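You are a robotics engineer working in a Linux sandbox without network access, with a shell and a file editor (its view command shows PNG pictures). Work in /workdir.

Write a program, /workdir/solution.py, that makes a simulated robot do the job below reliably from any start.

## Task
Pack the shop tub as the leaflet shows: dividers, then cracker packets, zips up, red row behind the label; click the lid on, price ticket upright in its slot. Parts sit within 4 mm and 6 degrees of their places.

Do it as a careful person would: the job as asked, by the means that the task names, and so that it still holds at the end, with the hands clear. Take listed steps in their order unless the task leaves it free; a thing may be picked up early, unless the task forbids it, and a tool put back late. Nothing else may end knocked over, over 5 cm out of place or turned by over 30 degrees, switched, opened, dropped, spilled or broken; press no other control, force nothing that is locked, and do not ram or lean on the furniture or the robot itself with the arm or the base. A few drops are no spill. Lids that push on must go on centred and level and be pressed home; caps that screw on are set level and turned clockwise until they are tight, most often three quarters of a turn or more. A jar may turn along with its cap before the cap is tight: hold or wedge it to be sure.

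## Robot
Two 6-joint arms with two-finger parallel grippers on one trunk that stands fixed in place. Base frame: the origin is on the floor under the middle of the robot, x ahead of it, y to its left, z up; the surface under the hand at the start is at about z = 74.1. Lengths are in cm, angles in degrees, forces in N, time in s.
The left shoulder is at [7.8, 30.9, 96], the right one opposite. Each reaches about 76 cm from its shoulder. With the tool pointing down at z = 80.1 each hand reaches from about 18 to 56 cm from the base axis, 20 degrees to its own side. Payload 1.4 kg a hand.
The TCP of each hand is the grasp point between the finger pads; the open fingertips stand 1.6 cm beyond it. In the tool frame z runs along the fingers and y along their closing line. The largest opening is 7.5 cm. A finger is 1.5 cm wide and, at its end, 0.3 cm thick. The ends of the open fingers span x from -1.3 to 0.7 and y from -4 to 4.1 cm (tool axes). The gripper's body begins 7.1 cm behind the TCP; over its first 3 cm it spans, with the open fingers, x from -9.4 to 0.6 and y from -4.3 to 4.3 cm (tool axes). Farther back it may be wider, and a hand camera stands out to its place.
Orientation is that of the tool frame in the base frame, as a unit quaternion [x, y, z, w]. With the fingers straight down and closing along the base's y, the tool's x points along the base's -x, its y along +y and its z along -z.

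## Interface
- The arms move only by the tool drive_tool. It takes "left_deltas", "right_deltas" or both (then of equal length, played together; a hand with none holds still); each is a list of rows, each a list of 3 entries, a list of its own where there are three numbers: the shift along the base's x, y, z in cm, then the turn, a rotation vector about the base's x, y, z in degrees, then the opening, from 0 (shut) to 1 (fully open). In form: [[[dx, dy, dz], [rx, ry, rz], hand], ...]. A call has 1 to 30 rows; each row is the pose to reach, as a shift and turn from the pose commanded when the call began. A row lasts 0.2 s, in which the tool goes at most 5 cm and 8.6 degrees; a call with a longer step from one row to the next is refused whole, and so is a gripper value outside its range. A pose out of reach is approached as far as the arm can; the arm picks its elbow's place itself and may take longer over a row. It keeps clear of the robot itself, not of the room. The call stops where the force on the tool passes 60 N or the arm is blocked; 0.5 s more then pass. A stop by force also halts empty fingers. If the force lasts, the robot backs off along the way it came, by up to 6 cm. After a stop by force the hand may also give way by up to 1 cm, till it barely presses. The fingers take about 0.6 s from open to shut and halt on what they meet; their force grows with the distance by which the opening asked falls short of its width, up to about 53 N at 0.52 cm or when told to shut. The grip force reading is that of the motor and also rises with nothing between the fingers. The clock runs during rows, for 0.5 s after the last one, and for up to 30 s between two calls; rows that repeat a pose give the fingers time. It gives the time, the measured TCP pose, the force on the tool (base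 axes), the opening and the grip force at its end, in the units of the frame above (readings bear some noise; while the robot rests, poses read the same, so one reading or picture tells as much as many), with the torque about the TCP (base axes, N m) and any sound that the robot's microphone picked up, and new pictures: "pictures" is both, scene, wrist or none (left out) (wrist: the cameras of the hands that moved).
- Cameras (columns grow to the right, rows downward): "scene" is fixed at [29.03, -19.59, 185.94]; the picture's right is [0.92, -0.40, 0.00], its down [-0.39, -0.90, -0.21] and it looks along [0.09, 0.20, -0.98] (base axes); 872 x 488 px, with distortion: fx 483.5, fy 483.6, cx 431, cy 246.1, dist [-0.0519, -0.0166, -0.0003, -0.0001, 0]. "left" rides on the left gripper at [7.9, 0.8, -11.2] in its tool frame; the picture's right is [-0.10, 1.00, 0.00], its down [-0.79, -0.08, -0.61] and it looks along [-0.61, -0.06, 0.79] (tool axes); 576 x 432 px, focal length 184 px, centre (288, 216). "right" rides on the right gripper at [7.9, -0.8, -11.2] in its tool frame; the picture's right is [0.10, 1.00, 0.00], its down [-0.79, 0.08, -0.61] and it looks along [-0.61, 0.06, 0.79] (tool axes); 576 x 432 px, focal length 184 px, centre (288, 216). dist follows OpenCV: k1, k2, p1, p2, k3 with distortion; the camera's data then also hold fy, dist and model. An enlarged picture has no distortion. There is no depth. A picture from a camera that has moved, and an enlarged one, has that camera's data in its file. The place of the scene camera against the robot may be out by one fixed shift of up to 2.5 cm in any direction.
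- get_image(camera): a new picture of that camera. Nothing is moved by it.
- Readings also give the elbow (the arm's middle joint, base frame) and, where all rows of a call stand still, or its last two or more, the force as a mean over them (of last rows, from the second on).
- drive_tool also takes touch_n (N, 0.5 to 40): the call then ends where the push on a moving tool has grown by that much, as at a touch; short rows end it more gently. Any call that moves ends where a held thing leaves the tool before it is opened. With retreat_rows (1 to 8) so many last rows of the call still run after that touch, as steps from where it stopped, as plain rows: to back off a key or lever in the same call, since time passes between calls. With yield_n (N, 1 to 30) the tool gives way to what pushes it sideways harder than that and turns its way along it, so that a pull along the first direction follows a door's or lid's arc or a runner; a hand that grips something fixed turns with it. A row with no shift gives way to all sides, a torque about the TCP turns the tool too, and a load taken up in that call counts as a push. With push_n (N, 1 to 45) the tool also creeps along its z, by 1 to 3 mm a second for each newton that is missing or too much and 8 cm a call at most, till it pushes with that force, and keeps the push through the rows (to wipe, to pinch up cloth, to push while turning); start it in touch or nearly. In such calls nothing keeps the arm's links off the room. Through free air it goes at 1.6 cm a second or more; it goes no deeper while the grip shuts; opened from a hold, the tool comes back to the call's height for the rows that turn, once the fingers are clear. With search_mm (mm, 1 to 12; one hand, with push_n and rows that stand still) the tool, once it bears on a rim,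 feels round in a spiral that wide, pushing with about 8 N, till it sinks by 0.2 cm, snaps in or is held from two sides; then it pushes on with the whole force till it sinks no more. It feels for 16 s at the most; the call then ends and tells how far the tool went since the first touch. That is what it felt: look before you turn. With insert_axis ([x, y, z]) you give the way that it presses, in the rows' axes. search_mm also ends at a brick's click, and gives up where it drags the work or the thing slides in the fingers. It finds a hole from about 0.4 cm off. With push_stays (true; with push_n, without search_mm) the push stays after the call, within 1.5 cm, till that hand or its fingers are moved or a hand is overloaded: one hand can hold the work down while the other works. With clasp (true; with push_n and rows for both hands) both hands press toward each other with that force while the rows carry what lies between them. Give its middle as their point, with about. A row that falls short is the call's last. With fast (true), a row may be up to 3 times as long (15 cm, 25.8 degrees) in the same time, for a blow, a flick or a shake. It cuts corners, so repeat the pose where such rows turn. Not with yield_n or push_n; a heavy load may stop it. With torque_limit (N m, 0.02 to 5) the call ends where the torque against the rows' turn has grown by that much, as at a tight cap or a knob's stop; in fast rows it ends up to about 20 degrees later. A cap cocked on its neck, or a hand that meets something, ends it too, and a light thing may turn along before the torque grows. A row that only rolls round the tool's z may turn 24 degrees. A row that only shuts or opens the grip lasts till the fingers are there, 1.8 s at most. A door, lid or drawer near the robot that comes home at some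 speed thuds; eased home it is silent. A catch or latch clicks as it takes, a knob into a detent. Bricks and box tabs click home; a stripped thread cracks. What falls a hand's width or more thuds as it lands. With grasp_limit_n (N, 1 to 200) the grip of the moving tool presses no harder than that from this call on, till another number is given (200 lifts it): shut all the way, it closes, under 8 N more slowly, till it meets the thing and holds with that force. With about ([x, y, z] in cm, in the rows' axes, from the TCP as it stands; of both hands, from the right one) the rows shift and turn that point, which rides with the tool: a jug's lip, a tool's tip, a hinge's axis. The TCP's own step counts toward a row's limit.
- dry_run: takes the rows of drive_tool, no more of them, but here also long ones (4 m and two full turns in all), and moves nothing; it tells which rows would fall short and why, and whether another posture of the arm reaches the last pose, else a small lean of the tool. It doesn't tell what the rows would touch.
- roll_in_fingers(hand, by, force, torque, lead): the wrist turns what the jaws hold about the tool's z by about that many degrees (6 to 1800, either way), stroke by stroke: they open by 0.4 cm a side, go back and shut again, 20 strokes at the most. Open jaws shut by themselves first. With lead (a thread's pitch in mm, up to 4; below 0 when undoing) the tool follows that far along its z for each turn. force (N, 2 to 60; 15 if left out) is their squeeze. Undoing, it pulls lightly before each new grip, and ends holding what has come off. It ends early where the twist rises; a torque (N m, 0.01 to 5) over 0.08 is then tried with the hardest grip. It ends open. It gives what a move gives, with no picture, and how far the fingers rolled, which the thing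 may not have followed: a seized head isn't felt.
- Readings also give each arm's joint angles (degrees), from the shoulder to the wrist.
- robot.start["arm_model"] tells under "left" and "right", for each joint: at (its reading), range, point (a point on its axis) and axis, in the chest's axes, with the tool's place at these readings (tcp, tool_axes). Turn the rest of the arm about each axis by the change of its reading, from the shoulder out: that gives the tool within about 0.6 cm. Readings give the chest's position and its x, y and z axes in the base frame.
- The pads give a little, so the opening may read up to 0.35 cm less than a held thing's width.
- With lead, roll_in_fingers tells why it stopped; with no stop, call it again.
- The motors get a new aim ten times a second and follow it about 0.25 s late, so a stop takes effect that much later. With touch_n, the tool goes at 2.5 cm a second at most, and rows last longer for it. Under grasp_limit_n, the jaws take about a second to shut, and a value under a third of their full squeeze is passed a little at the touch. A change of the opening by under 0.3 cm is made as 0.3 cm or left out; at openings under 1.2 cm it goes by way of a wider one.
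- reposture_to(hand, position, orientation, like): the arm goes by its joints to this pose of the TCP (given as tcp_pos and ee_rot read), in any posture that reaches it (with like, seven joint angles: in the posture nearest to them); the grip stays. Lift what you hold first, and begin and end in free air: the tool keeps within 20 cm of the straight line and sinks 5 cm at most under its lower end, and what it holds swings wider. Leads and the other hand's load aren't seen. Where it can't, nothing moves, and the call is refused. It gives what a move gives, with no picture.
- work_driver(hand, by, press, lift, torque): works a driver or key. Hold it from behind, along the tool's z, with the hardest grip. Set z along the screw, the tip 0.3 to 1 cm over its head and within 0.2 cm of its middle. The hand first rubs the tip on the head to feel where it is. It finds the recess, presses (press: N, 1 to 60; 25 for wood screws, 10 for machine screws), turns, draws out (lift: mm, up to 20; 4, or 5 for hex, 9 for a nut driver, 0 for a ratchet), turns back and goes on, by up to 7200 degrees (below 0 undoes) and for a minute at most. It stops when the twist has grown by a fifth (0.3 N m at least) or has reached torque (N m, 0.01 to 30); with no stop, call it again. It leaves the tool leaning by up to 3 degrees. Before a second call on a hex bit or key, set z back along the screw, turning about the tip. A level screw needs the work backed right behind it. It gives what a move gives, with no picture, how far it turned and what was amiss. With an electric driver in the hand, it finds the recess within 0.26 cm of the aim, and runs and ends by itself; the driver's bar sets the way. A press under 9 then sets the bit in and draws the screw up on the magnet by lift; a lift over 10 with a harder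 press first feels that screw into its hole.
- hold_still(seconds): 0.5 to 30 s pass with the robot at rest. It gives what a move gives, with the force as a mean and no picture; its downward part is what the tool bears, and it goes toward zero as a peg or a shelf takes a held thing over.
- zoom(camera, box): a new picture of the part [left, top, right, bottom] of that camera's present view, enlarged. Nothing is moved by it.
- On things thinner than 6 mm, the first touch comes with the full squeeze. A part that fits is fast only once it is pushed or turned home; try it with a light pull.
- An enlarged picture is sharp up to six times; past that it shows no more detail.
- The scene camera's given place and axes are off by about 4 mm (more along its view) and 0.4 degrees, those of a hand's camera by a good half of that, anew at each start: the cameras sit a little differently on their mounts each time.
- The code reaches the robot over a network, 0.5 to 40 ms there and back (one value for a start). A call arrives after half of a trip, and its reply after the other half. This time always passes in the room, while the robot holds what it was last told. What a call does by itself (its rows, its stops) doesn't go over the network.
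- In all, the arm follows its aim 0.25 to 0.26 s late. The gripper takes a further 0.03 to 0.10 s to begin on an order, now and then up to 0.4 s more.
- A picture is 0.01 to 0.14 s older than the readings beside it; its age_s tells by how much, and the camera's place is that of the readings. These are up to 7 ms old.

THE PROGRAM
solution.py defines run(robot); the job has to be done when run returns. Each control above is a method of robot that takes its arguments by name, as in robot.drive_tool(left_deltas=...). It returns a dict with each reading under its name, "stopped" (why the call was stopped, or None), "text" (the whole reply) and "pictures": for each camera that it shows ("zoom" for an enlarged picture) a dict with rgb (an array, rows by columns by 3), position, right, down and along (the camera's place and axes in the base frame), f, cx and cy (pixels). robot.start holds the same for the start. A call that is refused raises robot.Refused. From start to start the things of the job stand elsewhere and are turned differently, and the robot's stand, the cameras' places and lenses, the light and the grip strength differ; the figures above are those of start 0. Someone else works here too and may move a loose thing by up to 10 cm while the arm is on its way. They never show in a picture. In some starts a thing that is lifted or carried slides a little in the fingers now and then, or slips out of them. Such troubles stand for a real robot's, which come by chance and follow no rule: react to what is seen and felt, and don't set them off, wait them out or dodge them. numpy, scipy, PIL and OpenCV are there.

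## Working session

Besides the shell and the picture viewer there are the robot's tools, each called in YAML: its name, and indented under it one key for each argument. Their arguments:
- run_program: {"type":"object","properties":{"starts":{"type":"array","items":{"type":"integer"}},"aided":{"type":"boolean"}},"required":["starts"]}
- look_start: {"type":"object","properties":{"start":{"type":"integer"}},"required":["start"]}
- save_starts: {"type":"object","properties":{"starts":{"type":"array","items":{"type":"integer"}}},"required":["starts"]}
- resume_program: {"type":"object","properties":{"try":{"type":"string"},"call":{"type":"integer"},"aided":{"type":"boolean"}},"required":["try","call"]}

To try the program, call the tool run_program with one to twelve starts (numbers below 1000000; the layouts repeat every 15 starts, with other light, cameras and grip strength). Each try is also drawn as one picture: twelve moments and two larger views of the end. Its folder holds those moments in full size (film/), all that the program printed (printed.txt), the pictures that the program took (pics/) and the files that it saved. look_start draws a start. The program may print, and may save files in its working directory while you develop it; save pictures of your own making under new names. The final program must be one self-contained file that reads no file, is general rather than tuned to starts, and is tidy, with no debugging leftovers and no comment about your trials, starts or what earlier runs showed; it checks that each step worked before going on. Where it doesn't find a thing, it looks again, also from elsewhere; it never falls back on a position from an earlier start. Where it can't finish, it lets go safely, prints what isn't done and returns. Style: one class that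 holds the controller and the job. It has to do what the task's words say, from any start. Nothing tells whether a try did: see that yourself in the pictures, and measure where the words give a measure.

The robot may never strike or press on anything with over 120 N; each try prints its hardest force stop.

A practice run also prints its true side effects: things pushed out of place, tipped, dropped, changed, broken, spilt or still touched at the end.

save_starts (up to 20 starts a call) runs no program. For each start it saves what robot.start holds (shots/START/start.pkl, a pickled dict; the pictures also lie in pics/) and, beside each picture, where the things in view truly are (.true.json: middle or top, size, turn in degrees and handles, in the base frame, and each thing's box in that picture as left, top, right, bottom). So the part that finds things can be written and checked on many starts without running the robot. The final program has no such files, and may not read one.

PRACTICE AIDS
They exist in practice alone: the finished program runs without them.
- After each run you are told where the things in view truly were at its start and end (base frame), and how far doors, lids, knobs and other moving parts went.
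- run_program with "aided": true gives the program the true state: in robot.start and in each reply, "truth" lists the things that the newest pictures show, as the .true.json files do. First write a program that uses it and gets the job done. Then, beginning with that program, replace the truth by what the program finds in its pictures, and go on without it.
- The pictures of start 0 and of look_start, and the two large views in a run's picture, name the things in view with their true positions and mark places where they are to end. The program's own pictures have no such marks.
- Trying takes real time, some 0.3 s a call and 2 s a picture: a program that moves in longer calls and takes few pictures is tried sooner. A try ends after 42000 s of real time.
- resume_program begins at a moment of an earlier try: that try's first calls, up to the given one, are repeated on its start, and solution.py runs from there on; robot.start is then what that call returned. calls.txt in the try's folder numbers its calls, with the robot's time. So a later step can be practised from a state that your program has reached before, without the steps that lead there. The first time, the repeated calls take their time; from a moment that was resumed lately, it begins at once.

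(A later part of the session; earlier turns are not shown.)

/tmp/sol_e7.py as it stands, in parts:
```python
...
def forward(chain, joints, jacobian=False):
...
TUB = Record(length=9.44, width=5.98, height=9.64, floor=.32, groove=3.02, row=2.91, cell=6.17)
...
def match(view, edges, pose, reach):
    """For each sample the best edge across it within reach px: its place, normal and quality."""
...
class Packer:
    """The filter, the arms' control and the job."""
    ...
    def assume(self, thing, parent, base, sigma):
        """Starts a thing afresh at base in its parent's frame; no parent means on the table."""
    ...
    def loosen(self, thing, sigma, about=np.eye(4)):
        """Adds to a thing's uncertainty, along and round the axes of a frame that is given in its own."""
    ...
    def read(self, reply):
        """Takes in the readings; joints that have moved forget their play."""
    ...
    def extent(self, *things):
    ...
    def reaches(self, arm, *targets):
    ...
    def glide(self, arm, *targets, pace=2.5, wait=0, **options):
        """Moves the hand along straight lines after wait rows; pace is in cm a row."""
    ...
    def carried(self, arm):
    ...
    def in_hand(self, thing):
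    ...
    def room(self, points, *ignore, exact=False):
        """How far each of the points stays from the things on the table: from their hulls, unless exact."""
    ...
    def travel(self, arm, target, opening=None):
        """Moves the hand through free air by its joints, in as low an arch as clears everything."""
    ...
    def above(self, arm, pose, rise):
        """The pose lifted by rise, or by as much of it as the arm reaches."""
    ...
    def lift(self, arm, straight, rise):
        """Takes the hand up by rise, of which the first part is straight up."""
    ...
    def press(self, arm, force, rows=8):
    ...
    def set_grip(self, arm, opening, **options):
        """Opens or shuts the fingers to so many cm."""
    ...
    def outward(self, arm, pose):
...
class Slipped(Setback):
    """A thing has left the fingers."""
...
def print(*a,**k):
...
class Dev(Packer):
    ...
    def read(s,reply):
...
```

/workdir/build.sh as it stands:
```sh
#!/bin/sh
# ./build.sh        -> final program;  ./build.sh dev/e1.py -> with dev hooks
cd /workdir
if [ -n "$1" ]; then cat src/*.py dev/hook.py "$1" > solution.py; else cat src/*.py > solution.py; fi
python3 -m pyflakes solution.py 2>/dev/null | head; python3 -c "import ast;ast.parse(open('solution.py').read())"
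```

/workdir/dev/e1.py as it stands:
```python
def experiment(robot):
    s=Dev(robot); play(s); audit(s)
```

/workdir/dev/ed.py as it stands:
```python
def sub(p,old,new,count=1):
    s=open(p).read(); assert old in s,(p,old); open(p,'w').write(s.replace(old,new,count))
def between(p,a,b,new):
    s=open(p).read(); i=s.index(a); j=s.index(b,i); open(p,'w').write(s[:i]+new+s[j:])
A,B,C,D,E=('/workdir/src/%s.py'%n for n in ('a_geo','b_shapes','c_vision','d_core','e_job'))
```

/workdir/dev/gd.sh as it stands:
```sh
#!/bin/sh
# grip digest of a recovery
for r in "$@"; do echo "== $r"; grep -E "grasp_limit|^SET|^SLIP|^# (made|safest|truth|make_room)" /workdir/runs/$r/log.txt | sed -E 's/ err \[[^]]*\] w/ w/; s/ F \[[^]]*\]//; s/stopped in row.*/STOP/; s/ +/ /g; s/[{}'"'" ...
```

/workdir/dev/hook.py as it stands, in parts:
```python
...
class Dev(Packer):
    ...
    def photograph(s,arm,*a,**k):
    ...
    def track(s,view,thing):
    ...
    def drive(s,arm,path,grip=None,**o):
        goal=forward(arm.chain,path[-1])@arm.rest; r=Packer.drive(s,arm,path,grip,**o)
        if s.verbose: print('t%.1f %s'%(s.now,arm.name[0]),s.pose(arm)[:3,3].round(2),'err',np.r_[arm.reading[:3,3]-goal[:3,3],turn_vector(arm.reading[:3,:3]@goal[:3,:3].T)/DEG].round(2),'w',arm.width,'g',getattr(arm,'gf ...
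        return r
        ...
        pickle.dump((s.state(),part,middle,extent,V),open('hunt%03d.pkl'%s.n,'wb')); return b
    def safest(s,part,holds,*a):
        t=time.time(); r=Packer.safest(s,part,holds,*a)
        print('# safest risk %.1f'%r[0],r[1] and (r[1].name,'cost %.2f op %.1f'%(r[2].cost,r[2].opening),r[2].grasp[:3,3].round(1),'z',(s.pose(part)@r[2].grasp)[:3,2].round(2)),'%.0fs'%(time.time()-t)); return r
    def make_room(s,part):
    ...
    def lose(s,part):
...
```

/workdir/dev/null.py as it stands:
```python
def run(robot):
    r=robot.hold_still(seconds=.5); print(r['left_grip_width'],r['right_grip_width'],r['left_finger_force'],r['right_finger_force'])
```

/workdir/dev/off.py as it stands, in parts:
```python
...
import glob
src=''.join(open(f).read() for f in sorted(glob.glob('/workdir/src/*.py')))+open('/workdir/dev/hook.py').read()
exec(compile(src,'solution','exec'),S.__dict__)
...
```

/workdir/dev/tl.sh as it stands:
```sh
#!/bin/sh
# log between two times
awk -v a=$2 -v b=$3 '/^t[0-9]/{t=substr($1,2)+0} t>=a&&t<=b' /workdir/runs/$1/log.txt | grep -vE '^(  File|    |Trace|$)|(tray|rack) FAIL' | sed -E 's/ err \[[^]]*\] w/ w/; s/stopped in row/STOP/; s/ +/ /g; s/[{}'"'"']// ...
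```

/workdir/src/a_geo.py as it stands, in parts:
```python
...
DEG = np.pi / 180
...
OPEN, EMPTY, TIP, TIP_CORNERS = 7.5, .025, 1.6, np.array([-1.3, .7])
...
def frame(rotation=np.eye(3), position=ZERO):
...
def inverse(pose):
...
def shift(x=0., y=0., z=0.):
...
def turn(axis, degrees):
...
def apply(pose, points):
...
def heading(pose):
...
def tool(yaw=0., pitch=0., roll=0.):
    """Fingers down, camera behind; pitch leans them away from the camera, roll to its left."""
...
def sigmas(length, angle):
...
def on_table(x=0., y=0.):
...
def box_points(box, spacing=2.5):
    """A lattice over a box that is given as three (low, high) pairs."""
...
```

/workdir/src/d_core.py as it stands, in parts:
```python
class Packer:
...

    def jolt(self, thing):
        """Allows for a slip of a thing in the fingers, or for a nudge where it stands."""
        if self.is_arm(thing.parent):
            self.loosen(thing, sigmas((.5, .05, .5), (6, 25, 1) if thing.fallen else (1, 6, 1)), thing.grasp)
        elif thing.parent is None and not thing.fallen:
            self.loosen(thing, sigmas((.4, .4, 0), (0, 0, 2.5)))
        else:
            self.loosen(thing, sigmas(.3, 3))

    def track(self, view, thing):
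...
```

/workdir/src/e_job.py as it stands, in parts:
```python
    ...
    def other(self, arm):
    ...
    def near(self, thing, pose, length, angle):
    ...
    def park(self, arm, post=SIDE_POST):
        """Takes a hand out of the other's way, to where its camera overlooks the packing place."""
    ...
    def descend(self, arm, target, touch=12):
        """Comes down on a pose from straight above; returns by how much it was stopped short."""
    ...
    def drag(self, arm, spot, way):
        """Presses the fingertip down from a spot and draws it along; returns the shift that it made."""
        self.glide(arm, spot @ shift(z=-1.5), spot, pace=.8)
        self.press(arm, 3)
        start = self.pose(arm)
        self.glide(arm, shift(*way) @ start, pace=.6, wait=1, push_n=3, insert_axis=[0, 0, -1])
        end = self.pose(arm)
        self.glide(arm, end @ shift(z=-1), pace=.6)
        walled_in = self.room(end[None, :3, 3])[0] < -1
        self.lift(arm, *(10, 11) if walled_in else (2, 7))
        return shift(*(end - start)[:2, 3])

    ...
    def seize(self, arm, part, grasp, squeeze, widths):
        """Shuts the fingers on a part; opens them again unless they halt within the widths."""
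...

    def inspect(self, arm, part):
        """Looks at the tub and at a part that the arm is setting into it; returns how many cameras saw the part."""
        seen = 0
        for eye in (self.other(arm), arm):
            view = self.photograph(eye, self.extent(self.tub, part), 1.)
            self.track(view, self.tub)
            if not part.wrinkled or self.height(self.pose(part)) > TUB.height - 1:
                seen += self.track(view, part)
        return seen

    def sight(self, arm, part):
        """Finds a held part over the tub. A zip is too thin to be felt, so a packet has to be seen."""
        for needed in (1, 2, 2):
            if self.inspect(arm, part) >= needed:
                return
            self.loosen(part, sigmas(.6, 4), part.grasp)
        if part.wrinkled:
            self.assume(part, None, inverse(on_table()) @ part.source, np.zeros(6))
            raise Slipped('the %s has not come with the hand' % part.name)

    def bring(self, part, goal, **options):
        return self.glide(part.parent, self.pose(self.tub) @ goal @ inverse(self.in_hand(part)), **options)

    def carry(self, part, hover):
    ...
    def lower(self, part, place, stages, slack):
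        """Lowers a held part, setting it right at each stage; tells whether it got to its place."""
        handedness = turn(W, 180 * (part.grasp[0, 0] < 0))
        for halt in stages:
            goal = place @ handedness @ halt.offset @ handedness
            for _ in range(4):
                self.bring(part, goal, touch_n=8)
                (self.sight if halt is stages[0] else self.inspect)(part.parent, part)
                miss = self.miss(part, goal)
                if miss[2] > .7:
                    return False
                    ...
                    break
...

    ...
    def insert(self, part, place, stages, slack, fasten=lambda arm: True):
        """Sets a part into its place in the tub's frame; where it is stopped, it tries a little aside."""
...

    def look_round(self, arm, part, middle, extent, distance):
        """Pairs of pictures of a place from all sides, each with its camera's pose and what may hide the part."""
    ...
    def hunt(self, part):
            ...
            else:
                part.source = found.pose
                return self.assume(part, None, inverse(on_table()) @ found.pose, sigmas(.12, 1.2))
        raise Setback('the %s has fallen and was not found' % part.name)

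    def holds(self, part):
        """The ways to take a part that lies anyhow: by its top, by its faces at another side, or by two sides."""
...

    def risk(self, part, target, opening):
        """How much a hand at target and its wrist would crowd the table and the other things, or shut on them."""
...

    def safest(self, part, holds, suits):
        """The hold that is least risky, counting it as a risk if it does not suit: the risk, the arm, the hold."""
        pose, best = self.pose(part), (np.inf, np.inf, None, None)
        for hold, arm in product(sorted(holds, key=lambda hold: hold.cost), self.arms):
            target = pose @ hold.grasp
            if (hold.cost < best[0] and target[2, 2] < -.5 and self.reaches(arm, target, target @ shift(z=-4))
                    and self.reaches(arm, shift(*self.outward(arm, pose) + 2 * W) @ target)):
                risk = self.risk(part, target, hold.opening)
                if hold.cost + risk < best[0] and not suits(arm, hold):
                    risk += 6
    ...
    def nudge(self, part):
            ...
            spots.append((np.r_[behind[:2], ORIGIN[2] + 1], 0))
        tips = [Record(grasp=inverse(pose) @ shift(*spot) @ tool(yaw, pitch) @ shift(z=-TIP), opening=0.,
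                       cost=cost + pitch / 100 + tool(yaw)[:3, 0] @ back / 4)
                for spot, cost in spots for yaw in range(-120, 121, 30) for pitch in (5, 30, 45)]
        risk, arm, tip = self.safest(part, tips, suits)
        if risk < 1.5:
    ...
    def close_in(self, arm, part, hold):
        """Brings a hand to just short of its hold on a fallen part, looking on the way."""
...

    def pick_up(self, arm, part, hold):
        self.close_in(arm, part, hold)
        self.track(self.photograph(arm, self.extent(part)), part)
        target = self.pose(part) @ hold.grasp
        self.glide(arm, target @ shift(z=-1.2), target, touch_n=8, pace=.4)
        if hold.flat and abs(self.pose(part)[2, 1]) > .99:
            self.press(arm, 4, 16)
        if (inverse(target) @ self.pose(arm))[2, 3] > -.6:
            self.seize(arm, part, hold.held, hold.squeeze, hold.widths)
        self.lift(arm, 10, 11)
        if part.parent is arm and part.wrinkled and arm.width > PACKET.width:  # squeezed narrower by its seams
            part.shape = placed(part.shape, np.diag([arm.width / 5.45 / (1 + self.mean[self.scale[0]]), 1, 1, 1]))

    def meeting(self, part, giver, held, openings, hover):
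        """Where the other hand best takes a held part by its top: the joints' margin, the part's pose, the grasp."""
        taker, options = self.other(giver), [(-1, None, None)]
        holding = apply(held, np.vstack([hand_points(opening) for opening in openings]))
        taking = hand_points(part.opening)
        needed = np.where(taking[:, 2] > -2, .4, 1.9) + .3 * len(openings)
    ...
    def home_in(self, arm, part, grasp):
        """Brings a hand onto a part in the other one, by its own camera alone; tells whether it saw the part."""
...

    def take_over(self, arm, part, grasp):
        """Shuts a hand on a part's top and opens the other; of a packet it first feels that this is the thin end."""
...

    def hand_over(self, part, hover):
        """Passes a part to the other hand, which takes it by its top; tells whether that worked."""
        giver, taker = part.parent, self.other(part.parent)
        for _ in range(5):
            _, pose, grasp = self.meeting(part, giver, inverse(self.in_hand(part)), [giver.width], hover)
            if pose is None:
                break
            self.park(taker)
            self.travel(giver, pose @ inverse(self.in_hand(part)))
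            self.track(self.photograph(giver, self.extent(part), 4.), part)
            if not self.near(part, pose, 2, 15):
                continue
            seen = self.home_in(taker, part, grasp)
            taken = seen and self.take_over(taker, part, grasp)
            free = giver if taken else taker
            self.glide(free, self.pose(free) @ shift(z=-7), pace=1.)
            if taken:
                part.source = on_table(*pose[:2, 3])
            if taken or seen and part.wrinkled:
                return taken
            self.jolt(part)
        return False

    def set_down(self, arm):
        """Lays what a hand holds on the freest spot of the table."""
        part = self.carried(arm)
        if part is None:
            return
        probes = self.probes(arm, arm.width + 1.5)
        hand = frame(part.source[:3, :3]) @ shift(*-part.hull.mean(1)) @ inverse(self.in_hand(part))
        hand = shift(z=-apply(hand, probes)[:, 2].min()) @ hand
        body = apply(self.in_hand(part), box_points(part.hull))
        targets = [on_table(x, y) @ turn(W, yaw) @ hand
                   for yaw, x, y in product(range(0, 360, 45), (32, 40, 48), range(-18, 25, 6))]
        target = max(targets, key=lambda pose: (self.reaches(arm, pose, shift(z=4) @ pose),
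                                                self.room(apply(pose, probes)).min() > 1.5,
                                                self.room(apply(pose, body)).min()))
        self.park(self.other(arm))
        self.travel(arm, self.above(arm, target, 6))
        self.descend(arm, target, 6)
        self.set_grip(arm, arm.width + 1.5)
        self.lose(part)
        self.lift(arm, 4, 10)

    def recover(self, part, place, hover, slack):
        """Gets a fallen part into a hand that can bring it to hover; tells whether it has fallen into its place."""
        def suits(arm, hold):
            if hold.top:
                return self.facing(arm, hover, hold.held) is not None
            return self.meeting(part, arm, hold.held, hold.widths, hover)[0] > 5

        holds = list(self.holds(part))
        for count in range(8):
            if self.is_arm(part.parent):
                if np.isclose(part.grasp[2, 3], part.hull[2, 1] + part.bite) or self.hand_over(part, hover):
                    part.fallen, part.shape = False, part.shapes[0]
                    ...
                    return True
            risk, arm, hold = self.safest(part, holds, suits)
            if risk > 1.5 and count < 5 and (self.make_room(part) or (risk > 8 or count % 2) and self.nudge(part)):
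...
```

```bash
cd /workdir && cp dev/null.py solution.py; grep SAVED runs/128_start167/log.txt | cut -d' ' -f2,4 | tr '\n' ';'; sh dev/tl.sh 128_start167 1945 2006 | cut -c1-100 | head -24
```

```text
hunted481 1046.8;hunted539 1193.5;hunted597 1342.7;hunted653 1483.9;slip667 1540.5;hunted710 1631.3;slip726 1687.5;hunted764 1769.0;hunted812 1898.7;slip851 2005.9;hunted896 2099.5;fail07 2148.1;t1945.1 l [47.65 5.66 75.58] w 6.37 g 0.1 F [-0.5 1.3 6.6] touch_n: 8
t1947.2 l [47.22 5.78 75.51] w 4.64 g 2.2 F [-2. 1.7 4.8] L 3
t1949.4 l [47.51 5.53 86. ] w 4.66 g 2.4 F [1. -0.3 -0.8]
t1959.6 l [44.2 0.72 97.3 ] w 4.64 g 2.8 F [0.9 0.1 0. ]
 v307 l JOLT P ok sc 0.94 n 74 sur 0.9 d [-0.03 -0.04 0.49 -5.12 0.3 -0.18]
t1966.6 r [32. -2.39 102.86] w 2.38 g 0.0 F [-0.6 -0.6 -0.7]
t1969.3 r [30.89 -10.75 97.5 ] w 2.38 g 0.1 F [-0.1 0.8 1. ]
 v308 r track P ok sc 0.71 n 51 sur 0.7 d [0.15 -0.4 0.02 -0.75 0.03 -0.1 ]
t1972.1 r [32.29 -6.68 99.94] w 2.38 g 0.0 F [-0.1 -0.6 0.1]
 v309 r track P FAIL sc 0.48 n 28 sur 0.6 d [-0.04 0.2 -0.04 0.06 0.18 -0.09]
t1975.1 r [34.72 -2.06 101.72] w 2.38 g 0.2 F [0.3 0.1 -1.3]
 v310 r track P FAIL sc 0.35 n 17 sur 0.2 d [0.03 0.14 0.01 0.14 0.03 -0.06]
t1977.4 r [36.75 -1.83 100.8 ] w 2.38 g 0.0 F [-0.4 -0.1 -0.1]
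 v311 r JOLT P ok sc 0.51 n 26 sur 4.3 d [0.01 2.84 0.27 43.51 -0.43 1.31]
<run_path>.Setback: a place is out of the right arms reach
SETBACK step 7 Setback("a place is out of the right arms reach")
t1986.6 r [28.01 -25. 106.05] w 1.07 g 0.1 F [-0.4 0.5 -0.4]
t1988.6 l [44.05 0.88 97.53] w 4.64 g 2.5 F [-1.9 0.2 -1. ]
 v312 l JOLT P ok sc 0.76 n 63 sur 4.8 d [-0.14 -1.89 1.72 -43.11 -0.25 -1.88]
t2002.3 l [31.86 23.35 81.8 ] w 4.64 g 2.0 F [-1.3 0.2 0.3]
t2003.2 l [31.9 23.34 78.42] w 4.66 g 2.8 F [-0.1 -0.2 0.5]
t2004.8 l [31.85 23.27 75.89] w 4.66 g 2.9 F [0.3 -0.5 0.5] touch_n: 6
t2005.9 l [31.85 23.28 75.84] w 6.14 g 0.1 F [0.1 0.3 0.1]
SLIP at step 7 P t 2005.9 [31.07 19.89 75.2 167.52]
```

resume_program:
  try: "093_start167"
  call: 432

```text
start 167: the program ran to its end; ended at 937 s after 1 calls; force stops 0; side effects: shop bag red broken; picture: runs/129_start167/film.png
truly, at the start (base frame, cm): shop tub middle [53.9, -7.1, 79.5], turned -110.0 degrees; red cracker packet middle [47.9, -34.3, 79.5], turned -65.0 degrees; red cracker packet middle [53.6, -24.0, 79.5], turned -65.0 degrees; red cracker packet middle [46.5, -42.4, 79.5], turned -65.0 degrees; orange cracker packet middle [40.7, -30.2, 79.5], turned -65.0 degrees; orange cracker packet middle [59.4, -36.3, 79.5], turned -65.0 degrees; orange cracker packet middle [52.2, -32.2, 79.5], turned -65.0 degrees; green cracker packet middle [49.3, -26.1, 79.5], turned -65.0 degrees; green cracker packet middle [43.6, -36.3, 79.5], turned -65.0 degrees; green cracker packet middle [55.1, -38.3, 79.5], turned -65.0 degrees; white cracker packet middle [56.5, -30.2, 79.5], turned -65.0 degrees; white cracker packet middle [45.0, -28.1, 79.5], turned -65.0 degrees; white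 cracker packet middle [50.8, -40.4, 79.5], turned -65.0 degrees; short divider middle [48.8, 22.9, 78.0], turned -97.0 degrees; short divider middle [51.2, 22.6, 78.0], turned -97.0 degrees; long divider middle [53.7, 22.3, 78.0], turned -97.0 degrees
truly, at the end (base frame, cm): shop tub middle [37.5, -1.4, 79.5], turned -91.0 degrees; red cracker packet middle [47.9, -34.3, 79.5], turned -65.0 degrees; red cracker packet middle [53.6, -24.0, 79.5], turned -65.0 degrees; red cracker packet middle [46.4, 2.8, 75.8], turned -179.0 degrees; orange cracker packet middle [40.7, -30.2, 79.5], turned -65.0 degrees; orange cracker packet middle [59.4, -36.3, 79.5], turned -65.0 degrees; orange cracker packet middle [52.2, -32.2, 79.5], turned -65.0 degrees; green cracker packet middle [49.3, -26.1, 79.5], turned -65.0 degrees; green cracker packet middle [43.6, -36.3, 79.5], turned -65.0 degrees; green cracker packet middle [55.1, -38.3, 79.5], turned -65.0 degrees; white cracker packet middle [56.5, -30.2, 79.5], turned -65.0 degrees; white cracker packet middle [45.0, -28.1, 79.5], turned -65.0 degrees; white cracker packet middle [50.8, -40.4, 79.5], turned -65.0 degrees; short divider middle [37.5, -4.4, 77.8], turned -1.0 degrees; short divider middle [37.6, 1.7, 77.8], turned -1.0 degrees; long divider middle [40.4, -1.4, 77.8], turned -91.0 degrees
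1.2 7.5 0.1 0.1
```

```bash
cd /workdir && sh dev/tl.sh 128_start167 1365 1385 | tail -n +3| cut -c1-120 | head -14;  sh dev/tl.sh 128_start167 1800 1822 | cut -c1-120 | grep -v "tub\|tray\|rack" | head -12
```

```text
 v234 r track P FAIL sc 0.49 n 44 sur 0.4 d [0.08 -0.03 0.05 0.11 0.23 0.04]
t1383.0 r [46.64 -4.39 79.94] w 6.3 g 0.0 F [-0.4 0.2 1.3] touch_n: 10 
 v235 r track tub ok sc 0.99 n 16 sur 0.1 d [0.04 -0.03 0.02 -0.07 -0.06 -0.03]
 v235 r JOLT P ok sc 0.71 n 63 sur 8.6 d [-0.02 -0.61 -0.54 6.14 -1.4 0.99]
t1806.0 r [27.91 -25.07 106.11] w 1.18 g 0.1 F [0. 0.4 -0.2]
t1811.9 l [47.87 5.89 86.66] w 6.37 g 0.2 F [2.3 -1.6 0.2]
 v289 l JOLT P ok sc 0.64 n 57 sur 0.5 d [-0.04 0.22 -0.02 0.85 -0.28 0.6 ]
t1816.0 l [47.97 5.72 80.07] w 6.37 g 0.1 F [-0.6 -0.5 -0.1] touch_n: 10
 v290 l JOLT P ok sc 0.82 n 74 sur 8.3 d [0.27 -0.79 -0.12 7.99 1.41 -3.62]
t1818.7 l [47.51 6.16 76.6 ] w 6.37 g 0.0 F [2.6 -0.9 -0.5] touch_n: 10
 v291 l JOLT P ok sc 0.83 n 75 sur 1.8 d [-0.09 -0.18 -0.34 -2.89 -0.19 1.37]
t1821.5 l [47.82 5.42 75.64] w 6.37 g 0.0 F [0.9 -1. 3.8] touch_n: 8 STOP 8 (left hand): the force on the tool changed b
```

```bash
cd /workdir; R=runs/128_start167; python3 dev/tile.py /tmp/a.png 3 600 $R/o234.jpg $R/o235.jpg $R/o236.jpg $R/o289.jpg $R/o290.jpg $R/o291.jpg; grep -n "def assume" -A12 src/d_core.py | head -50; grep -n "def loosen" -A8 src/d_core.py
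```

```text
60:    def assume(self, thing, parent, base, sigma):
61-        """Starts a thing afresh at base in its parent's frame; no parent means on the table."""
62-        thing.parent, thing.base = parent, base
63-        self.mean[thing.slots] = self.covariance[thing.slots] = self.covariance[:, thing.slots] = 0
64-        self.loosen(thing, sigma)
65-
66:    def assume_standing(self, thing, pose, length=5., angle=20.):
67-        base = shift(*pose[:2, 3]) @ turn(W, heading(pose))
68-        self.assume(thing, None, base, sigmas((length, length, .03), (.1, .1, angle)))
69-
70-    def loosen(self, thing, sigma, about=np.eye(4)):
71-        """Adds to a thing's uncertainty, along and round the axes of a frame that is given in its own."""
72-        lever = np.kron(np.eye(2), about[:3, :3])
73-        lever[:3, 3:] = np.cross(about[:3, 3], about[:3, :3].T).T
74-        self.covariance[np.ix_(thing.slots, thing.slots)] += lever * np.square(sigma) @ lever.T
75-
76-    def pose(self, item, state=None):
77-        """The pose of a thing or a hand, or with None that of the table."""
78-        state = self.mean if state is None else state
70:    def loosen(self, thing, sigma, about=np.eye(4)):
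71-        """Adds to a thing's uncertainty, along and round the axes of a frame that is given in its own."""
72-        lever = np.kron(np.eye(2), about[:3, :3])
73-        lever[:3, 3:] = np.cross(about[:3, 3], about[:3, :3].T).T
74-        self.covariance[np.ix_(thing.slots, thing.slots)] += lever * np.square(sigma) @ lever.T
75-
76-    def pose(self, item, state=None):
77-        """The pose of a thing or a hand, or with None that of the table."""
78-        state = self.mean if state is None else state
```

View /tmp/a.png

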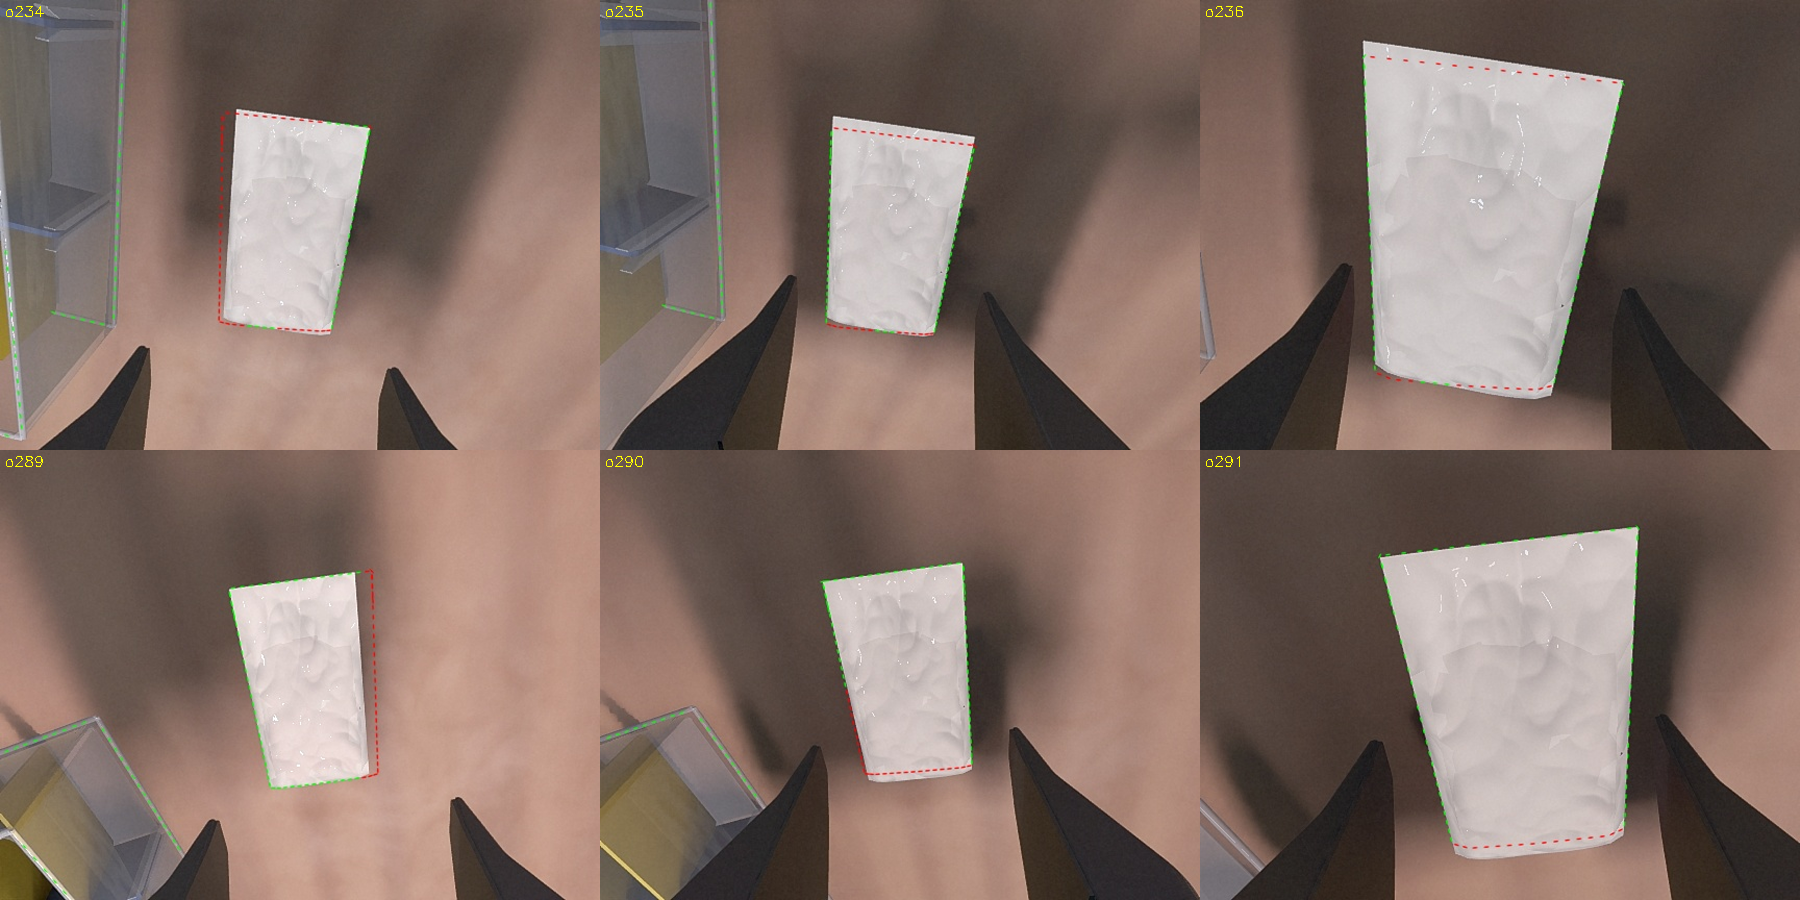

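```bash
cd /workdir && cat > /tmp/tf.py <<'E'
import glob,re,collections
n=0; C=collections.Counter(); lows=[]
for f in sorted(glob.glob('/workdir/runs/0[69]*/log.txt')):
    L=open(f).read().split('\n'); step=None; cur=[]
    for l in L:
        if l.startswith('=== STEP'): step=l[9:]
        m=re.match(r'  v\d+ (\w) \w+ tub (ok|FAIL) sc (\S+)',l)
        if m: cur.append(m.groups())
        if l.startswith('   miss') and len(cur)>=2:
            n+=1; c=cur[-2:]; lows.append((max(float(x[2]) for x in c),f.split('/')[-2],step))
            if all(x[1]=='FAIL' for x in c): C[f.split('/')[-2],step]+=1
            cur=[]
        if re.match(r't\d',l): cur=[]
print(n,C); print(sorted(lows)[:12])
E
python3 /tmp/tf.py
```

```text
3153 Counter()
[(0.63, '093_start171', '20 lid'), (0.65, '066_start131', '20 lid'), (0.65, '093_start163', '20 lid'), (0.66, '093_start164', '20 lid'), (0.68, '064_start137', '20 lid'), (0.69, '068_start144', '20 lid'), (0.72, '066_start131', '20 lid'), (0.72, '068_start151', '20 lid'), (0.72, '093_start162', '20 lid'), (0.73, '064_start133', '20 lid'), (0.74, '093_start163', '20 lid'), (0.75, '064_start123', '2 short divider')]
```

```bash
cd /workdir && python3 - <<'E'
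import sys; sys.path.insert(0,'dev')
from ed import *
# tub guard
between(E,"    def inspect(self","    def bring(self",'''    def inspect(self, arm, part):
        """Looks at the tub and at a part that the arm is setting into it; counts the cameras that see each."""
        seen = Record(tub=0, part=0)
        for eye in (self.other(arm), arm):
            view = self.photograph(eye, self.extent(self.tub, part), 1.)
            seen.tub += self.track(view, self.tub)
            if not part.wrinkled or self.height(self.pose(part)) > TUB.height - 1:
                seen.part += self.track(view, part)
        return seen

    def sight(self, arm, part):
        """Finds a held part over the tub. A zip is too thin to be felt, so a packet has to be seen."""
        for needed in (1, 2, 2):
            seen = self.inspect(arm, part)
            if seen.part >= needed:
                return seen
            self.loosen(part, sigmas(.6, 4), part.grasp)
        if part.wrinkled:
            self.assume(part, None, inverse(on_table()) @ part.source, np.zeros(6))
            raise Slipped('the %s has not come with the hand' % part.name)
        return seen

''')
sub(E,'''                (self.sight if halt is stages[0] else self.inspect)(part.parent, part)
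                miss = self.miss(part, goal)
                if miss[2] > .7:''','''                seen = (self.sight if halt is stages[0] else self.inspect)(part.parent, part)
                miss = self.miss(part, goal)
                if miss[2] > .7 or not seen.tub:''')
# flat prior
sub(D,'''        elif thing.parent is None and not thing.fallen:
            self.loosen(thing, sigmas((.4, .4, 0), (0, 0, 2.5)))
''','''        elif thing.parent is None and not thing.fallen:
            self.loosen(thing, sigmas((.4, .4, 0), (0, 0, 2.5)))
        elif self.lies_flat(thing, self.pose(thing)):
            self.loosen(thing, sigmas((.3, .05, .3), (.3, 3, .3)))
''')
sub(D,'''    def jolt(self, thing):''','''    def lies_flat(self, part, pose):
        return abs(pose[2, 1]) > .993 and self.height(pose @ shift(*part.hull.mean(1))) < part.hull[1, 1] + .5

    def jolt(self, thing):''')
sub(E,'''                part.source = found.pose
                return self.assume(part, None, inverse(on_table()) @ found.pose, sigmas(.12, 1.2))
''','''                return self.assume_fallen(part, found.pose)
''')
sub(E,'''    def look_round(self''','''    def assume_fallen(self, part, pose):
        sigma, middle = sigmas(.12, 1.2), part.hull.mean(1)
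        if self.lies_flat(part, pose):
            level = turn(W, heading(pose)) @ turn(U, 90 * np.sign(pose[2, 1]))
            pose = on_table(*apply(pose, middle)[:2]) @ shift(z=part.hull[1, 1]) @ level @ shift(*-middle)
            sigma = sigmas((.15, .05, .15), (.4, 1.5, .4))
        part.source = pose
        self.assume(part, None, inverse(on_table()) @ pose, sigma)

    def look_round(self''')
between(E,"    def holds(self","    def risk(self",'''    def top_holds(self, part):
        """The ways to take a fallen part by its top. A lying packet's zip is first raised on the lower finger."""
        _, half, height = part.hull[:, 1]
        top, openings = shift(z=height + part.bite), (part.opening - .4, part.widths[1] + .8)
        squeeze, widths = (GENTLE, (-1, 2 * half)) if part.wrinkled else (part.squeeze, part.widths)
        for pitch, flip in product((15, 25, 5, -8), (0, 180)):
            hold = partial(Record, held=top @ tool(flip, pitch), squeeze=squeeze, widths=widths, top=True, flat=False)
            cost = abs(pitch - 15) / 60
            for narrow, roll in product((0, 1), (0, -10, 10, -20, 20)):
                yield hold(grasp=top @ tool(flip, pitch, roll), opening=openings[narrow], prise=[],
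                           cost=cost + narrow / 2 + abs(roll) / 25)
            for side, roll in product((-1, 1), (35, 45) * part.wrinkled):
                edge, hinge = shift(z=height) @ turn(U, side * roll), shift(0, side * half, .7)
                grasp = edge @ shift(0, -.5 * side, part.bite) @ tool(flip, pitch)
                arc = [hinge @ turn(U, side * angle) @ inverse(hinge) @ edge for angle in np.linspace(0, roll - 16, 4)]
                prise = [shift(*(step - edge)[:3, 3] - .8 * side * edge[:3, 1]) @ grasp for step in arc]
                yield hold(grasp=grasp, opening=2., prise=prise, cost=cost + roll / 25 - .5)

    def side_holds(self, part):
        """The ways to take a fallen part by its faces at another side than its top, or by two sides."""
        length, half, height = part.hull[:, 1]
        hold = partial(Record, top=False, prise=[])
        spots = [(u, w, np.sign(u) * 90) for u in (-length, length) for w in (.27 * height, .5 * height)]
        spots += [(u, 0, 180) for u in ((0, 1.5 - length, length - 1.5) if length > 4 else (0,))]
        for (u, w, angle), flip, pitch in product(spots, (0, 180), range(-45, 46, 15)):
            grasp = shift(u, 0, w) @ turn(V, angle) @ shift(z=-.3) @ tool(flip, pitch)
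            yield hold(grasp=grasp, held=grasp, opening=half + 1.8, widths=(max(half - .1, EMPTY), 2 * half + .4),
                       squeeze=GENTLE if part.wrinkled else part.squeeze, flat=False,
                       cost=1 + part.wrinkled + abs(pitch) / 90)
        if length > 4:
            yaw, width, spots = 0, height, [(u, 0, height / 2) for u in (-4.4, 4.4)]
        else:
            yaw, width, spots = 90, 2 * length, [(0, 0, height * share) for share in (.42, .25, .58)]
        rolls = (0, -12, 12) if part.wrinkled else (0,)
        for spot, side, flip, pitch, roll in product(spots, (-90, 90), (0, 180), range(-30, 46, 15), rolls):
            dip = 0 if part.wrinkled else max(np.sin(pitch * DEG) * TIP_CORNERS)
            face = shift(*spot) @ turn(U, side) @ turn(W, yaw) @ shift(z=dip - .65 * half)
            grasp = face @ tool(flip, pitch, roll) @ shift(z=-TIP)
            yield hold(grasp=grasp, held=grasp, opening=width + 1., widths=(width - 1.2, width + .6),
                       squeeze=20 if length > 4 else 3 - part.wrinkled, flat=not part.wrinkled,
                       cost=1.2 + part.wrinkled + abs(pitch) / 60 + abs(roll) / 30 + abs(spot[2] - spots[0][2]) / 2)

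''')
sub(E,'''    def safest(self, part, holds, suits):
        """The hold that is least risky, counting it as a risk if it does not suit: the risk, the arm, the hold."""
        pose, best = self.pose(part), (np.inf, np.inf, None, None)
''','''    def safest(self, part, pose, holds, suits=lambda arm, hold: True):
        """The hold that is least risky, counting it as a risk if it does not suit: the risk, the arm, the hold."""
        best = np.inf, np.inf, None, None
''')
sub(E,'''            if (hold.cost < best[0] and target[2, 2] < -.5 and self.reaches(arm, target, target @ shift(z=-4))
                    and self.reaches(arm, shift(*self.outward(arm, pose) + 2 * W) @ target)):
''','''            if (hold.cost < best[0] and target[2, 2] < -.5 and self.reaches(arm, target, target @ shift(z=-4))
                    and self.reaches(arm, shift(*self.outward(arm, pose) + 2 * W) @ target)
                    and self.reaches(arm, *(pose @ step for step in hold.prise))):
''')
sub(E,"self.safest(part, tips, suits)","self.safest(part, pose, tips, suits)")
sub(E,"self.safest(part, holds, suits)","self.safest(part, self.pose(part), holds, suits)")
sub(E,"shift(z=-TIP), opening=0.,\n","shift(z=-TIP), opening=0., prise=[],\n")
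between(E,"    def pick_up(self","    def meeting(self",'''    def pick_up(self, arm, part, hold):
        """Takes a fallen part. A packet is only squeezed once the fingers have felt that they hold its thin zip."""
        self.close_in(arm, part, hold)
        self.track(self.photograph(arm, self.extent(part)), part)
        pose = self.pose(part)
        self.glide(arm, pose @ hold.grasp @ shift(z=-1.2), pose @ hold.grasp, touch_n=8, pace=.4)
        if hold.flat and abs(pose[2, 1]) > .99:
            self.press(arm, 4, 16)
        if (inverse(pose @ hold.grasp) @ self.pose(arm))[2, 3] > -.6:
            self.glide(arm, *(pose @ step for step in hold.prise), pace=.4)
            if self.seize(arm, part, hold.held, hold.squeeze, hold.widths) and self.by_top(part):
                self.set_grip(arm, 0, grasp_limit_n=part.squeeze)
        self.lift(arm, 10, 11)

    def by_top(self, part):
        return np.isclose(part.grasp[2, 3], part.hull[2, 1] + part.bite) and part.parent.width < part.widths[1]

''')
between(E,"    def take_over(self","    def set_down(self",'''    def hand_over(self, part, hover):
        """Passes a plate to the other hand, which takes it by its top; tells whether that worked."""
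        giver, taker = part.parent, self.other(part.parent)
        for _ in range(5):
            _, pose, grasp = self.meeting(part, giver, inverse(self.in_hand(part)), [giver.width], hover)
            if pose is None:
                break
            self.park(taker)
            self.travel(giver, pose @ inverse(self.in_hand(part)))
            self.track(self.photograph(giver, self.extent(part), 4.), part)
            if not self.near(part, pose, 2, 15):
                continue
            if self.home_in(taker, part, grasp) and self.seize(taker, part, grasp, part.squeeze, (EMPTY, .8)):
                self.set_grip(giver, giver.width + 1.4)
                self.glide(giver, self.pose(giver) @ shift(z=-7), pace=1.)
                return True
            self.glide(taker, self.pose(taker) @ shift(z=-7), pace=1.)
            self.jolt(part)
        return False

''')
between(E,"    def set_down(self","    def recover(self",'''    def set_down(self, arm):
        """Lays what a hand holds on a free spot of the table, if possible so that its top can be taken there."""
        part = self.carried(arm)
        if part is None:
            return
        probes, held = self.probes(arm, arm.width + 1.5), self.in_hand(part)
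        hand = frame(part.source[:3, :3]) @ shift(*-part.hull.mean(1)) @ inverse(held)
        hand = shift(z=-apply(hand, probes)[:, 2].min()) @ hand
        body, tops = apply(held, box_points(part.hull)), list(self.top_holds(part))
        targets = [on_table(x, y) @ turn(W, yaw) @ hand
                   for yaw, x, y in product(range(0, 360, 30), (32, 40, 48), range(-18, 25, 6))]
        targets = [pose for pose in targets if self.reaches(arm, pose, shift(z=4) @ pose)] or targets
        targets = [pose for pose in targets if self.room(apply(pose, probes)).min() > 1.5] or targets
        targets.sort(key=lambda pose: -self.room(apply(pose, body)).min())

        def trouble(pose):
            risk, _, hold = self.safest(part, pose @ held, tops)
            return risk + hold.cost if risk < 1.5 else np.inf

        target = min(targets[:24], key=trouble)
        self.park(self.other(arm))
        self.travel(arm, self.above(arm, target, 6))
        self.descend(arm, target, 6)
        self.set_grip(arm, arm.width + 1.5)
        self.lose(part)
        self.lift(arm, 4, 10)

''')
sub(E,'''            return self.meeting(part, arm, hold.held, hold.widths, hover)[0] > 5

        holds = list(self.holds(part))
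''','''            return part.wrinkled or self.meeting(part, arm, hold.held, hold.widths, hover)[0] > 5

        holds = [*self.top_holds(part), *(() if part is self.lid else self.side_holds(part))]
''')
sub(E,"if np.isclose(part.grasp[2, 3], part.hull[2, 1] + part.bite) or self.hand_over(part, hover):","if self.by_top(part) or not part.wrinkled and self.hand_over(part, hover):")
sub('dev/hook.py',"def safest(s,part,holds,*a):\n        t=time.time(); r=Packer.safest(s,part,holds,*a)\n","def safest(s,part,pose,holds,*a):\n        t=time.time(); r=Packer.safest(s,part,pose,holds,*a)\n        if not a: return r\n")
E
sed -n 18,28p src/a_geo.py; grep -n "def heading" -A3 src/a_geo.py
```

```text
U, V, W = np.eye(3)
ZERO = np.zeros(3)
DEG = np.pi / 180
ORIGIN = np.array([45., 0., 74.])
JOINTS, BENT = [0, 1, 3, 4, 5, 6], 55
OPEN, EMPTY, TIP, TIP_CORNERS = 7.5, .025, 1.6, np.array([-1.3, .7])
SWING = np.arange(-42, 43, 6)
SIDE_POST, FRONT_POST = (28, 25, 106, -34, 42), (15, 12, 104, -70, 30)


72:def heading(pose):
73-    return np.arctan2(pose[1, 0], pose[0, 0]) / DEG
74-
75-
```

```bash
cd /workdir && python3 - <<'E'
import sys; sys.path.insert(0,'dev')
from ed import *
sub(A,"OPEN, EMPTY, TIP, TIP_CORNERS = 7.5, .025, 1.6, np.array([-1.3, .7])","OPEN, EMPTY, GENTLE = 7.5, .025, 1.5\nTIP, TIP_CORNERS = 1.6, np.array([-1.3, .7])")
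sub(E,"self.glide(arm, spot @ shift(z=-1.5), spot, pace=.8)","self.glide(arm, spot @ shift(z=-1.5), spot, pace=.8, grasp_limit_n=200)")
sub('dev/hook.py',"        goal=forward(arm.chain,path[-1])@arm.rest; r=","        if not len(path): return\n        goal=forward(arm.chain,path[-1])@arm.rest; r=")
E
./build.sh dev/e7.py; cat dev/e5.py | tail -5; cat dev/e6.py | tail -4
```

```text
    if not a[0].startswith(('SLIP','SETB')): _print(*a)
def experiment(robot):
    if robot.start['time_s']>5:
        s=auto(robot,D3); s.when=None; drops(s,[],s.step,s.step,np.random.default_rng(0))
    else: drops(D3(robot),[(7,8),(9,10),(11,12),(13,14),(15,16),(17,18),(20,),(21,)])
def experiment(robot):
    if robot.start['time_s']>5:
        s=auto(robot,D3); s.when=None; drops(s,[],s.step,s.step,np.random.default_rng(0))
    else: drops(D3(robot),[range(7,19)])
```

resume_program:
  try: "093_start165"
  call: 617
  aided: true

```text
start 165: the program ran to its end; ended at 1334 s after 93 calls; force stops 0; side effects: none; picture: runs/130_start165/film.png
truly, at the start (base frame, cm): shop tub middle [52.2, 3.5, 78.8], turned -78.0 degrees; red cracker packet middle [49.8, -26.6, 78.8], turned -62.0 degrees; red cracker packet middle [55.0, -16.4, 78.8], turned -62.0 degrees; red cracker packet middle [48.8, -34.6, 78.8], turned -62.0 degrees; orange cracker packet middle [42.7, -22.9, 78.8], turned -62.0 degrees; orange cracker packet middle [61.1, -28.1, 78.8], turned -62.0 degrees; orange cracker packet middle [53.9, -24.4, 78.8], turned -62.0 degrees; green cracker packet middle [50.9, -18.6, 78.8], turned -62.0 degrees; green cracker packet middle [45.7, -28.7, 78.8], turned -62.0 degrees; green cracker packet middle [57.0, -30.3, 78.8], turned -62.0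 degrees; white cracker packet middle [58.0, -22.3, 78.8], turned -62.0 degrees; white cracker packet middle [46.8, -20.8, 78.8], turned -62.0 degrees; white cracker packet middle [52.9, -32.4, 78.8], turned -62.0 degrees; short divider middle [42.7, 33.9, 77.2], turned -127.0 degrees; short divider middle [44.6, 32.5, 77.2], turned -127.0 degrees; long divider middle [46.5, 31.0, 77.2], turned -127.0 degrees
truly, at the end (base frame, cm): shop tub middle [35.8, 0.2, 78.8], turned -90.0 degrees; red cracker packet middle [31.7, 0.2, 78.6], turned -90.0 degrees; red cracker packet middle [31.6, 6.1, 78.6], turned -89.0 degrees; red cracker packet middle [31.9, -5.7, 78.6], turned 90.0 degrees; orange cracker packet middle [34.5, -5.5, 78.6], turned -90.0 degrees; orange cracker packet middle [34.3, 6.0, 78.6], turned 90.0 degrees; orange cracker packet middle [34.4, 0.3, 78.6], turned -89.0 degrees; green cracker packet middle [37.2, 0.1, 78.6], turned -90.0 degrees; green cracker packet middle [37.3, -5.8, 78.6], turned -90.0 degrees; green cracker packet middle [37.3, 6.0, 78.6], turned 90.0 degrees; white cracker packet middle [39.8, 6.1, 78.6], turned -90.0 degrees; white cracker packet middle [40.1, -5.5, 78.6], turned 90.0 degrees; white cracker packet middle [40.1, 0.2, 78.6], turned 90.0 degrees; short divider middle [35.9, -2.8, 77.0], turned -179.0 degrees; short divider middle [35.9, 3.1, 77.0], turned -180.0 degrees; long divider middle [38.6, 0.2, 77.0], turned 90.0 degrees
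resume (np.float64(0.0), '093_start165', 'hunted617')

AUDIT pac12 0.32 y1 t0; div3 0.14 y1 t0;
real 225 s
```

resume_program:
  try: "093_start175"
  call: 387
  aided: true

```text
start 175: the program ran to its end; ended at 936 s after 107 calls; force stops 0; side effects: none; picture: runs/131_start175/film.png
truly, at the start (base frame, cm): shop tub middle [55.3, -2.6, 79.5], turned -88.0 degrees; red cracker packet middle [49.8, -26.5, 79.5], turned -92.0 degrees; red cracker packet middle [59.4, -20.2, 79.5], turned -92.0 degrees; red cracker packet middle [44.9, -33.0, 79.5], turned -92.0 degrees; orange cracker packet middle [45.4, -19.7, 79.5], turned -92.0 degrees; orange cracker packet middle [58.9, -33.5, 79.5], turned -92.0 degrees; orange cracker packet middle [54.5, -26.7, 79.5], turned -92.0 degrees; green cracker packet middle [54.7, -20.1, 79.5], turned -92.0 degrees; green cracker packet middle [45.2, -26.4, 79.5], turned -92.0 degrees; green cracker packet middle [54.3, -33.3, 79.5], turned -92.0 degrees; white cracker packet middle [59.2, -26.8, 79.5], turned -92.0 degrees; white cracker packet middle [50.1, -19.9, 79.5], turned -92.0 degrees; white cracker packet middle [49.6, -33.1, 79.5], turned -92.0 degrees; short divider middle [45.1, 32.4, 77.9], turned -76.0 degrees; short divider middle [47.5, 33.0, 77.9], turned -76.0 degrees; long divider middle [49.8, 33.5, 77.9], turned -76.0 degrees
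truly, at the end (base frame, cm): shop tub middle [39.1, -1.4, 79.5], turned -90.0 degrees; red cracker packet middle [34.8, -1.3, 79.3], turned -90.0 degrees; red cracker packet middle [34.9, 4.6, 79.3], turned -90.0 degrees; red cracker packet middle [34.8, -7.3, 79.3], turned -90.0 degrees; orange cracker packet middle [37.8, -7.4, 79.3], turned -90.0 degrees; orange cracker packet middle [37.6, 4.6, 79.3], turned 90.0 degrees; orange cracker packet middle [37.8, -1.6, 79.3], turned -90.0 degrees; green cracker packet middle [54.7, -20.1, 79.5], turned -92.0 degrees; green cracker packet middle [45.2, -26.4, 79.5], turned -92.0 degrees; green cracker packet middle [54.3, -33.3, 79.5], turned -92.0 degrees; white cracker packet middle [59.2, -26.8, 79.5], turned -92.0 degrees; white cracker packet middle [50.1, -19.9, 79.5], turned -92.0 degrees; white cracker packet middle [49.6, -33.1, 79.5], turned -92.0 degrees; short divider middle [39.1, -4.4, 77.8], turned 0.0 degrees; short divider middle [39.1, 1.5, 77.8], turned 0.0 degrees; long divider middle [41.9, -1.5, 77.8], turned -90.0 degrees
resume (np.float64(0.0), '093_start175', 'hunted387')

AUDIT pac12 30.21 y2 t0; div3 0.15 y0 t0;
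real 239 s
```

```bash
cd /workdir && sh dev/gd.sh 130_start165 131_start175
```

```text
== 130_start165
# safest risk 0.0 (right, cost 2.70 op 6.4, array([-0. , -0.7, 2.8]), z, array([ 0.47, 0.17, -0.87])) 0s
t1154.5 r [ 57.04 -10.01 75.89] w 5.13 g 1.3 L 2 
SLIP at step 18 t 1171.0 [49.98 2.3 75.47 20.83]
# made out v 270 [47.7 5.5 75.2] yaw 20 tilt 90 M 1.40 flip 1.40 next 0.00 27s
# made out v 278 [47.9 5.5 75.1] yaw -160 tilt 91 M 1.34 flip 1.34 next 0.00 27s
# truth err [0. 0. 0.] yaw 21.0 tilt 90 
# safest risk 0.5 (left, cost 0.90 op 2.0, array([0., 1., 9.]), z, array([ 0.52, -0.65, -0.55])) 0s
t1304.8 l [46.84 8.62 79.46] w 0.08 g 36.0 L 1.5 
t1305.7 l [46.84 8.62 79.46] w 0.08 g 36.4 L 12 
== 131_start175
# safest risk 1.2 (left, cost 2.45 op 6.4, array([-0. , 0.9, 4. ]), z, array([ 0.03, -0.3 , -0.95])) 2s
t741.7 l [53.69 5.23 76.09] w 4.82 g 2.7 L 2 
SLIP at step 12 t 757.3 [ 32.2 19.79 75.33 -176.54]
# made out v 185 [31.7 23.5 75.1] yaw -178 tilt 90 M 1.56 flip 1.56 next 0.00 31s
# made out v 193 [31.6 23.5 75.3] yaw -177 tilt 90 M 1.72 flip 1.72 next 0.00 30s
# truth err [-0.1 0.4 -0. ] yaw -177.0 tilt 90 
# safest risk 0.5 (left, cost 0.90 op 2.0, array([0., 1., 9.]), z, array([ 0.29, -0.78, -0.55])) 0s
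t900.2 l [31.74 27.64 78.96] w 0.1 g 7.0 L 1.5 
t901.1 l [31.74 27.64 78.96] w 0.1 g 7.4 L 12 
```

```bash
cd /workdir && sed 's/\[(7,8),(9,10),(11,12),(13,14),(15,16),(17,18),(20,),(21,)\])/[(7,8),(9,10),(11,12),(13,14),(15,16),(17,18)],last=18)/' dev/e5.py > dev/e8.py && tail -1 dev/e8.py && ./build.sh dev/e8.py && rm -rf runs/12[3-8]_*/{pics,v*.png,v*.pkl,o*.jpg,hunt[0-9]*.pkl} && du -sh . && df -h . | tail -1
```

```text
    else: drops(D3(robot),[(7,8),(9,10),(11,12),(13,14),(15,16),(17,18)],last=18)
3.0G	.
/dev/vda        252G  4.6G   77G   6% /
```

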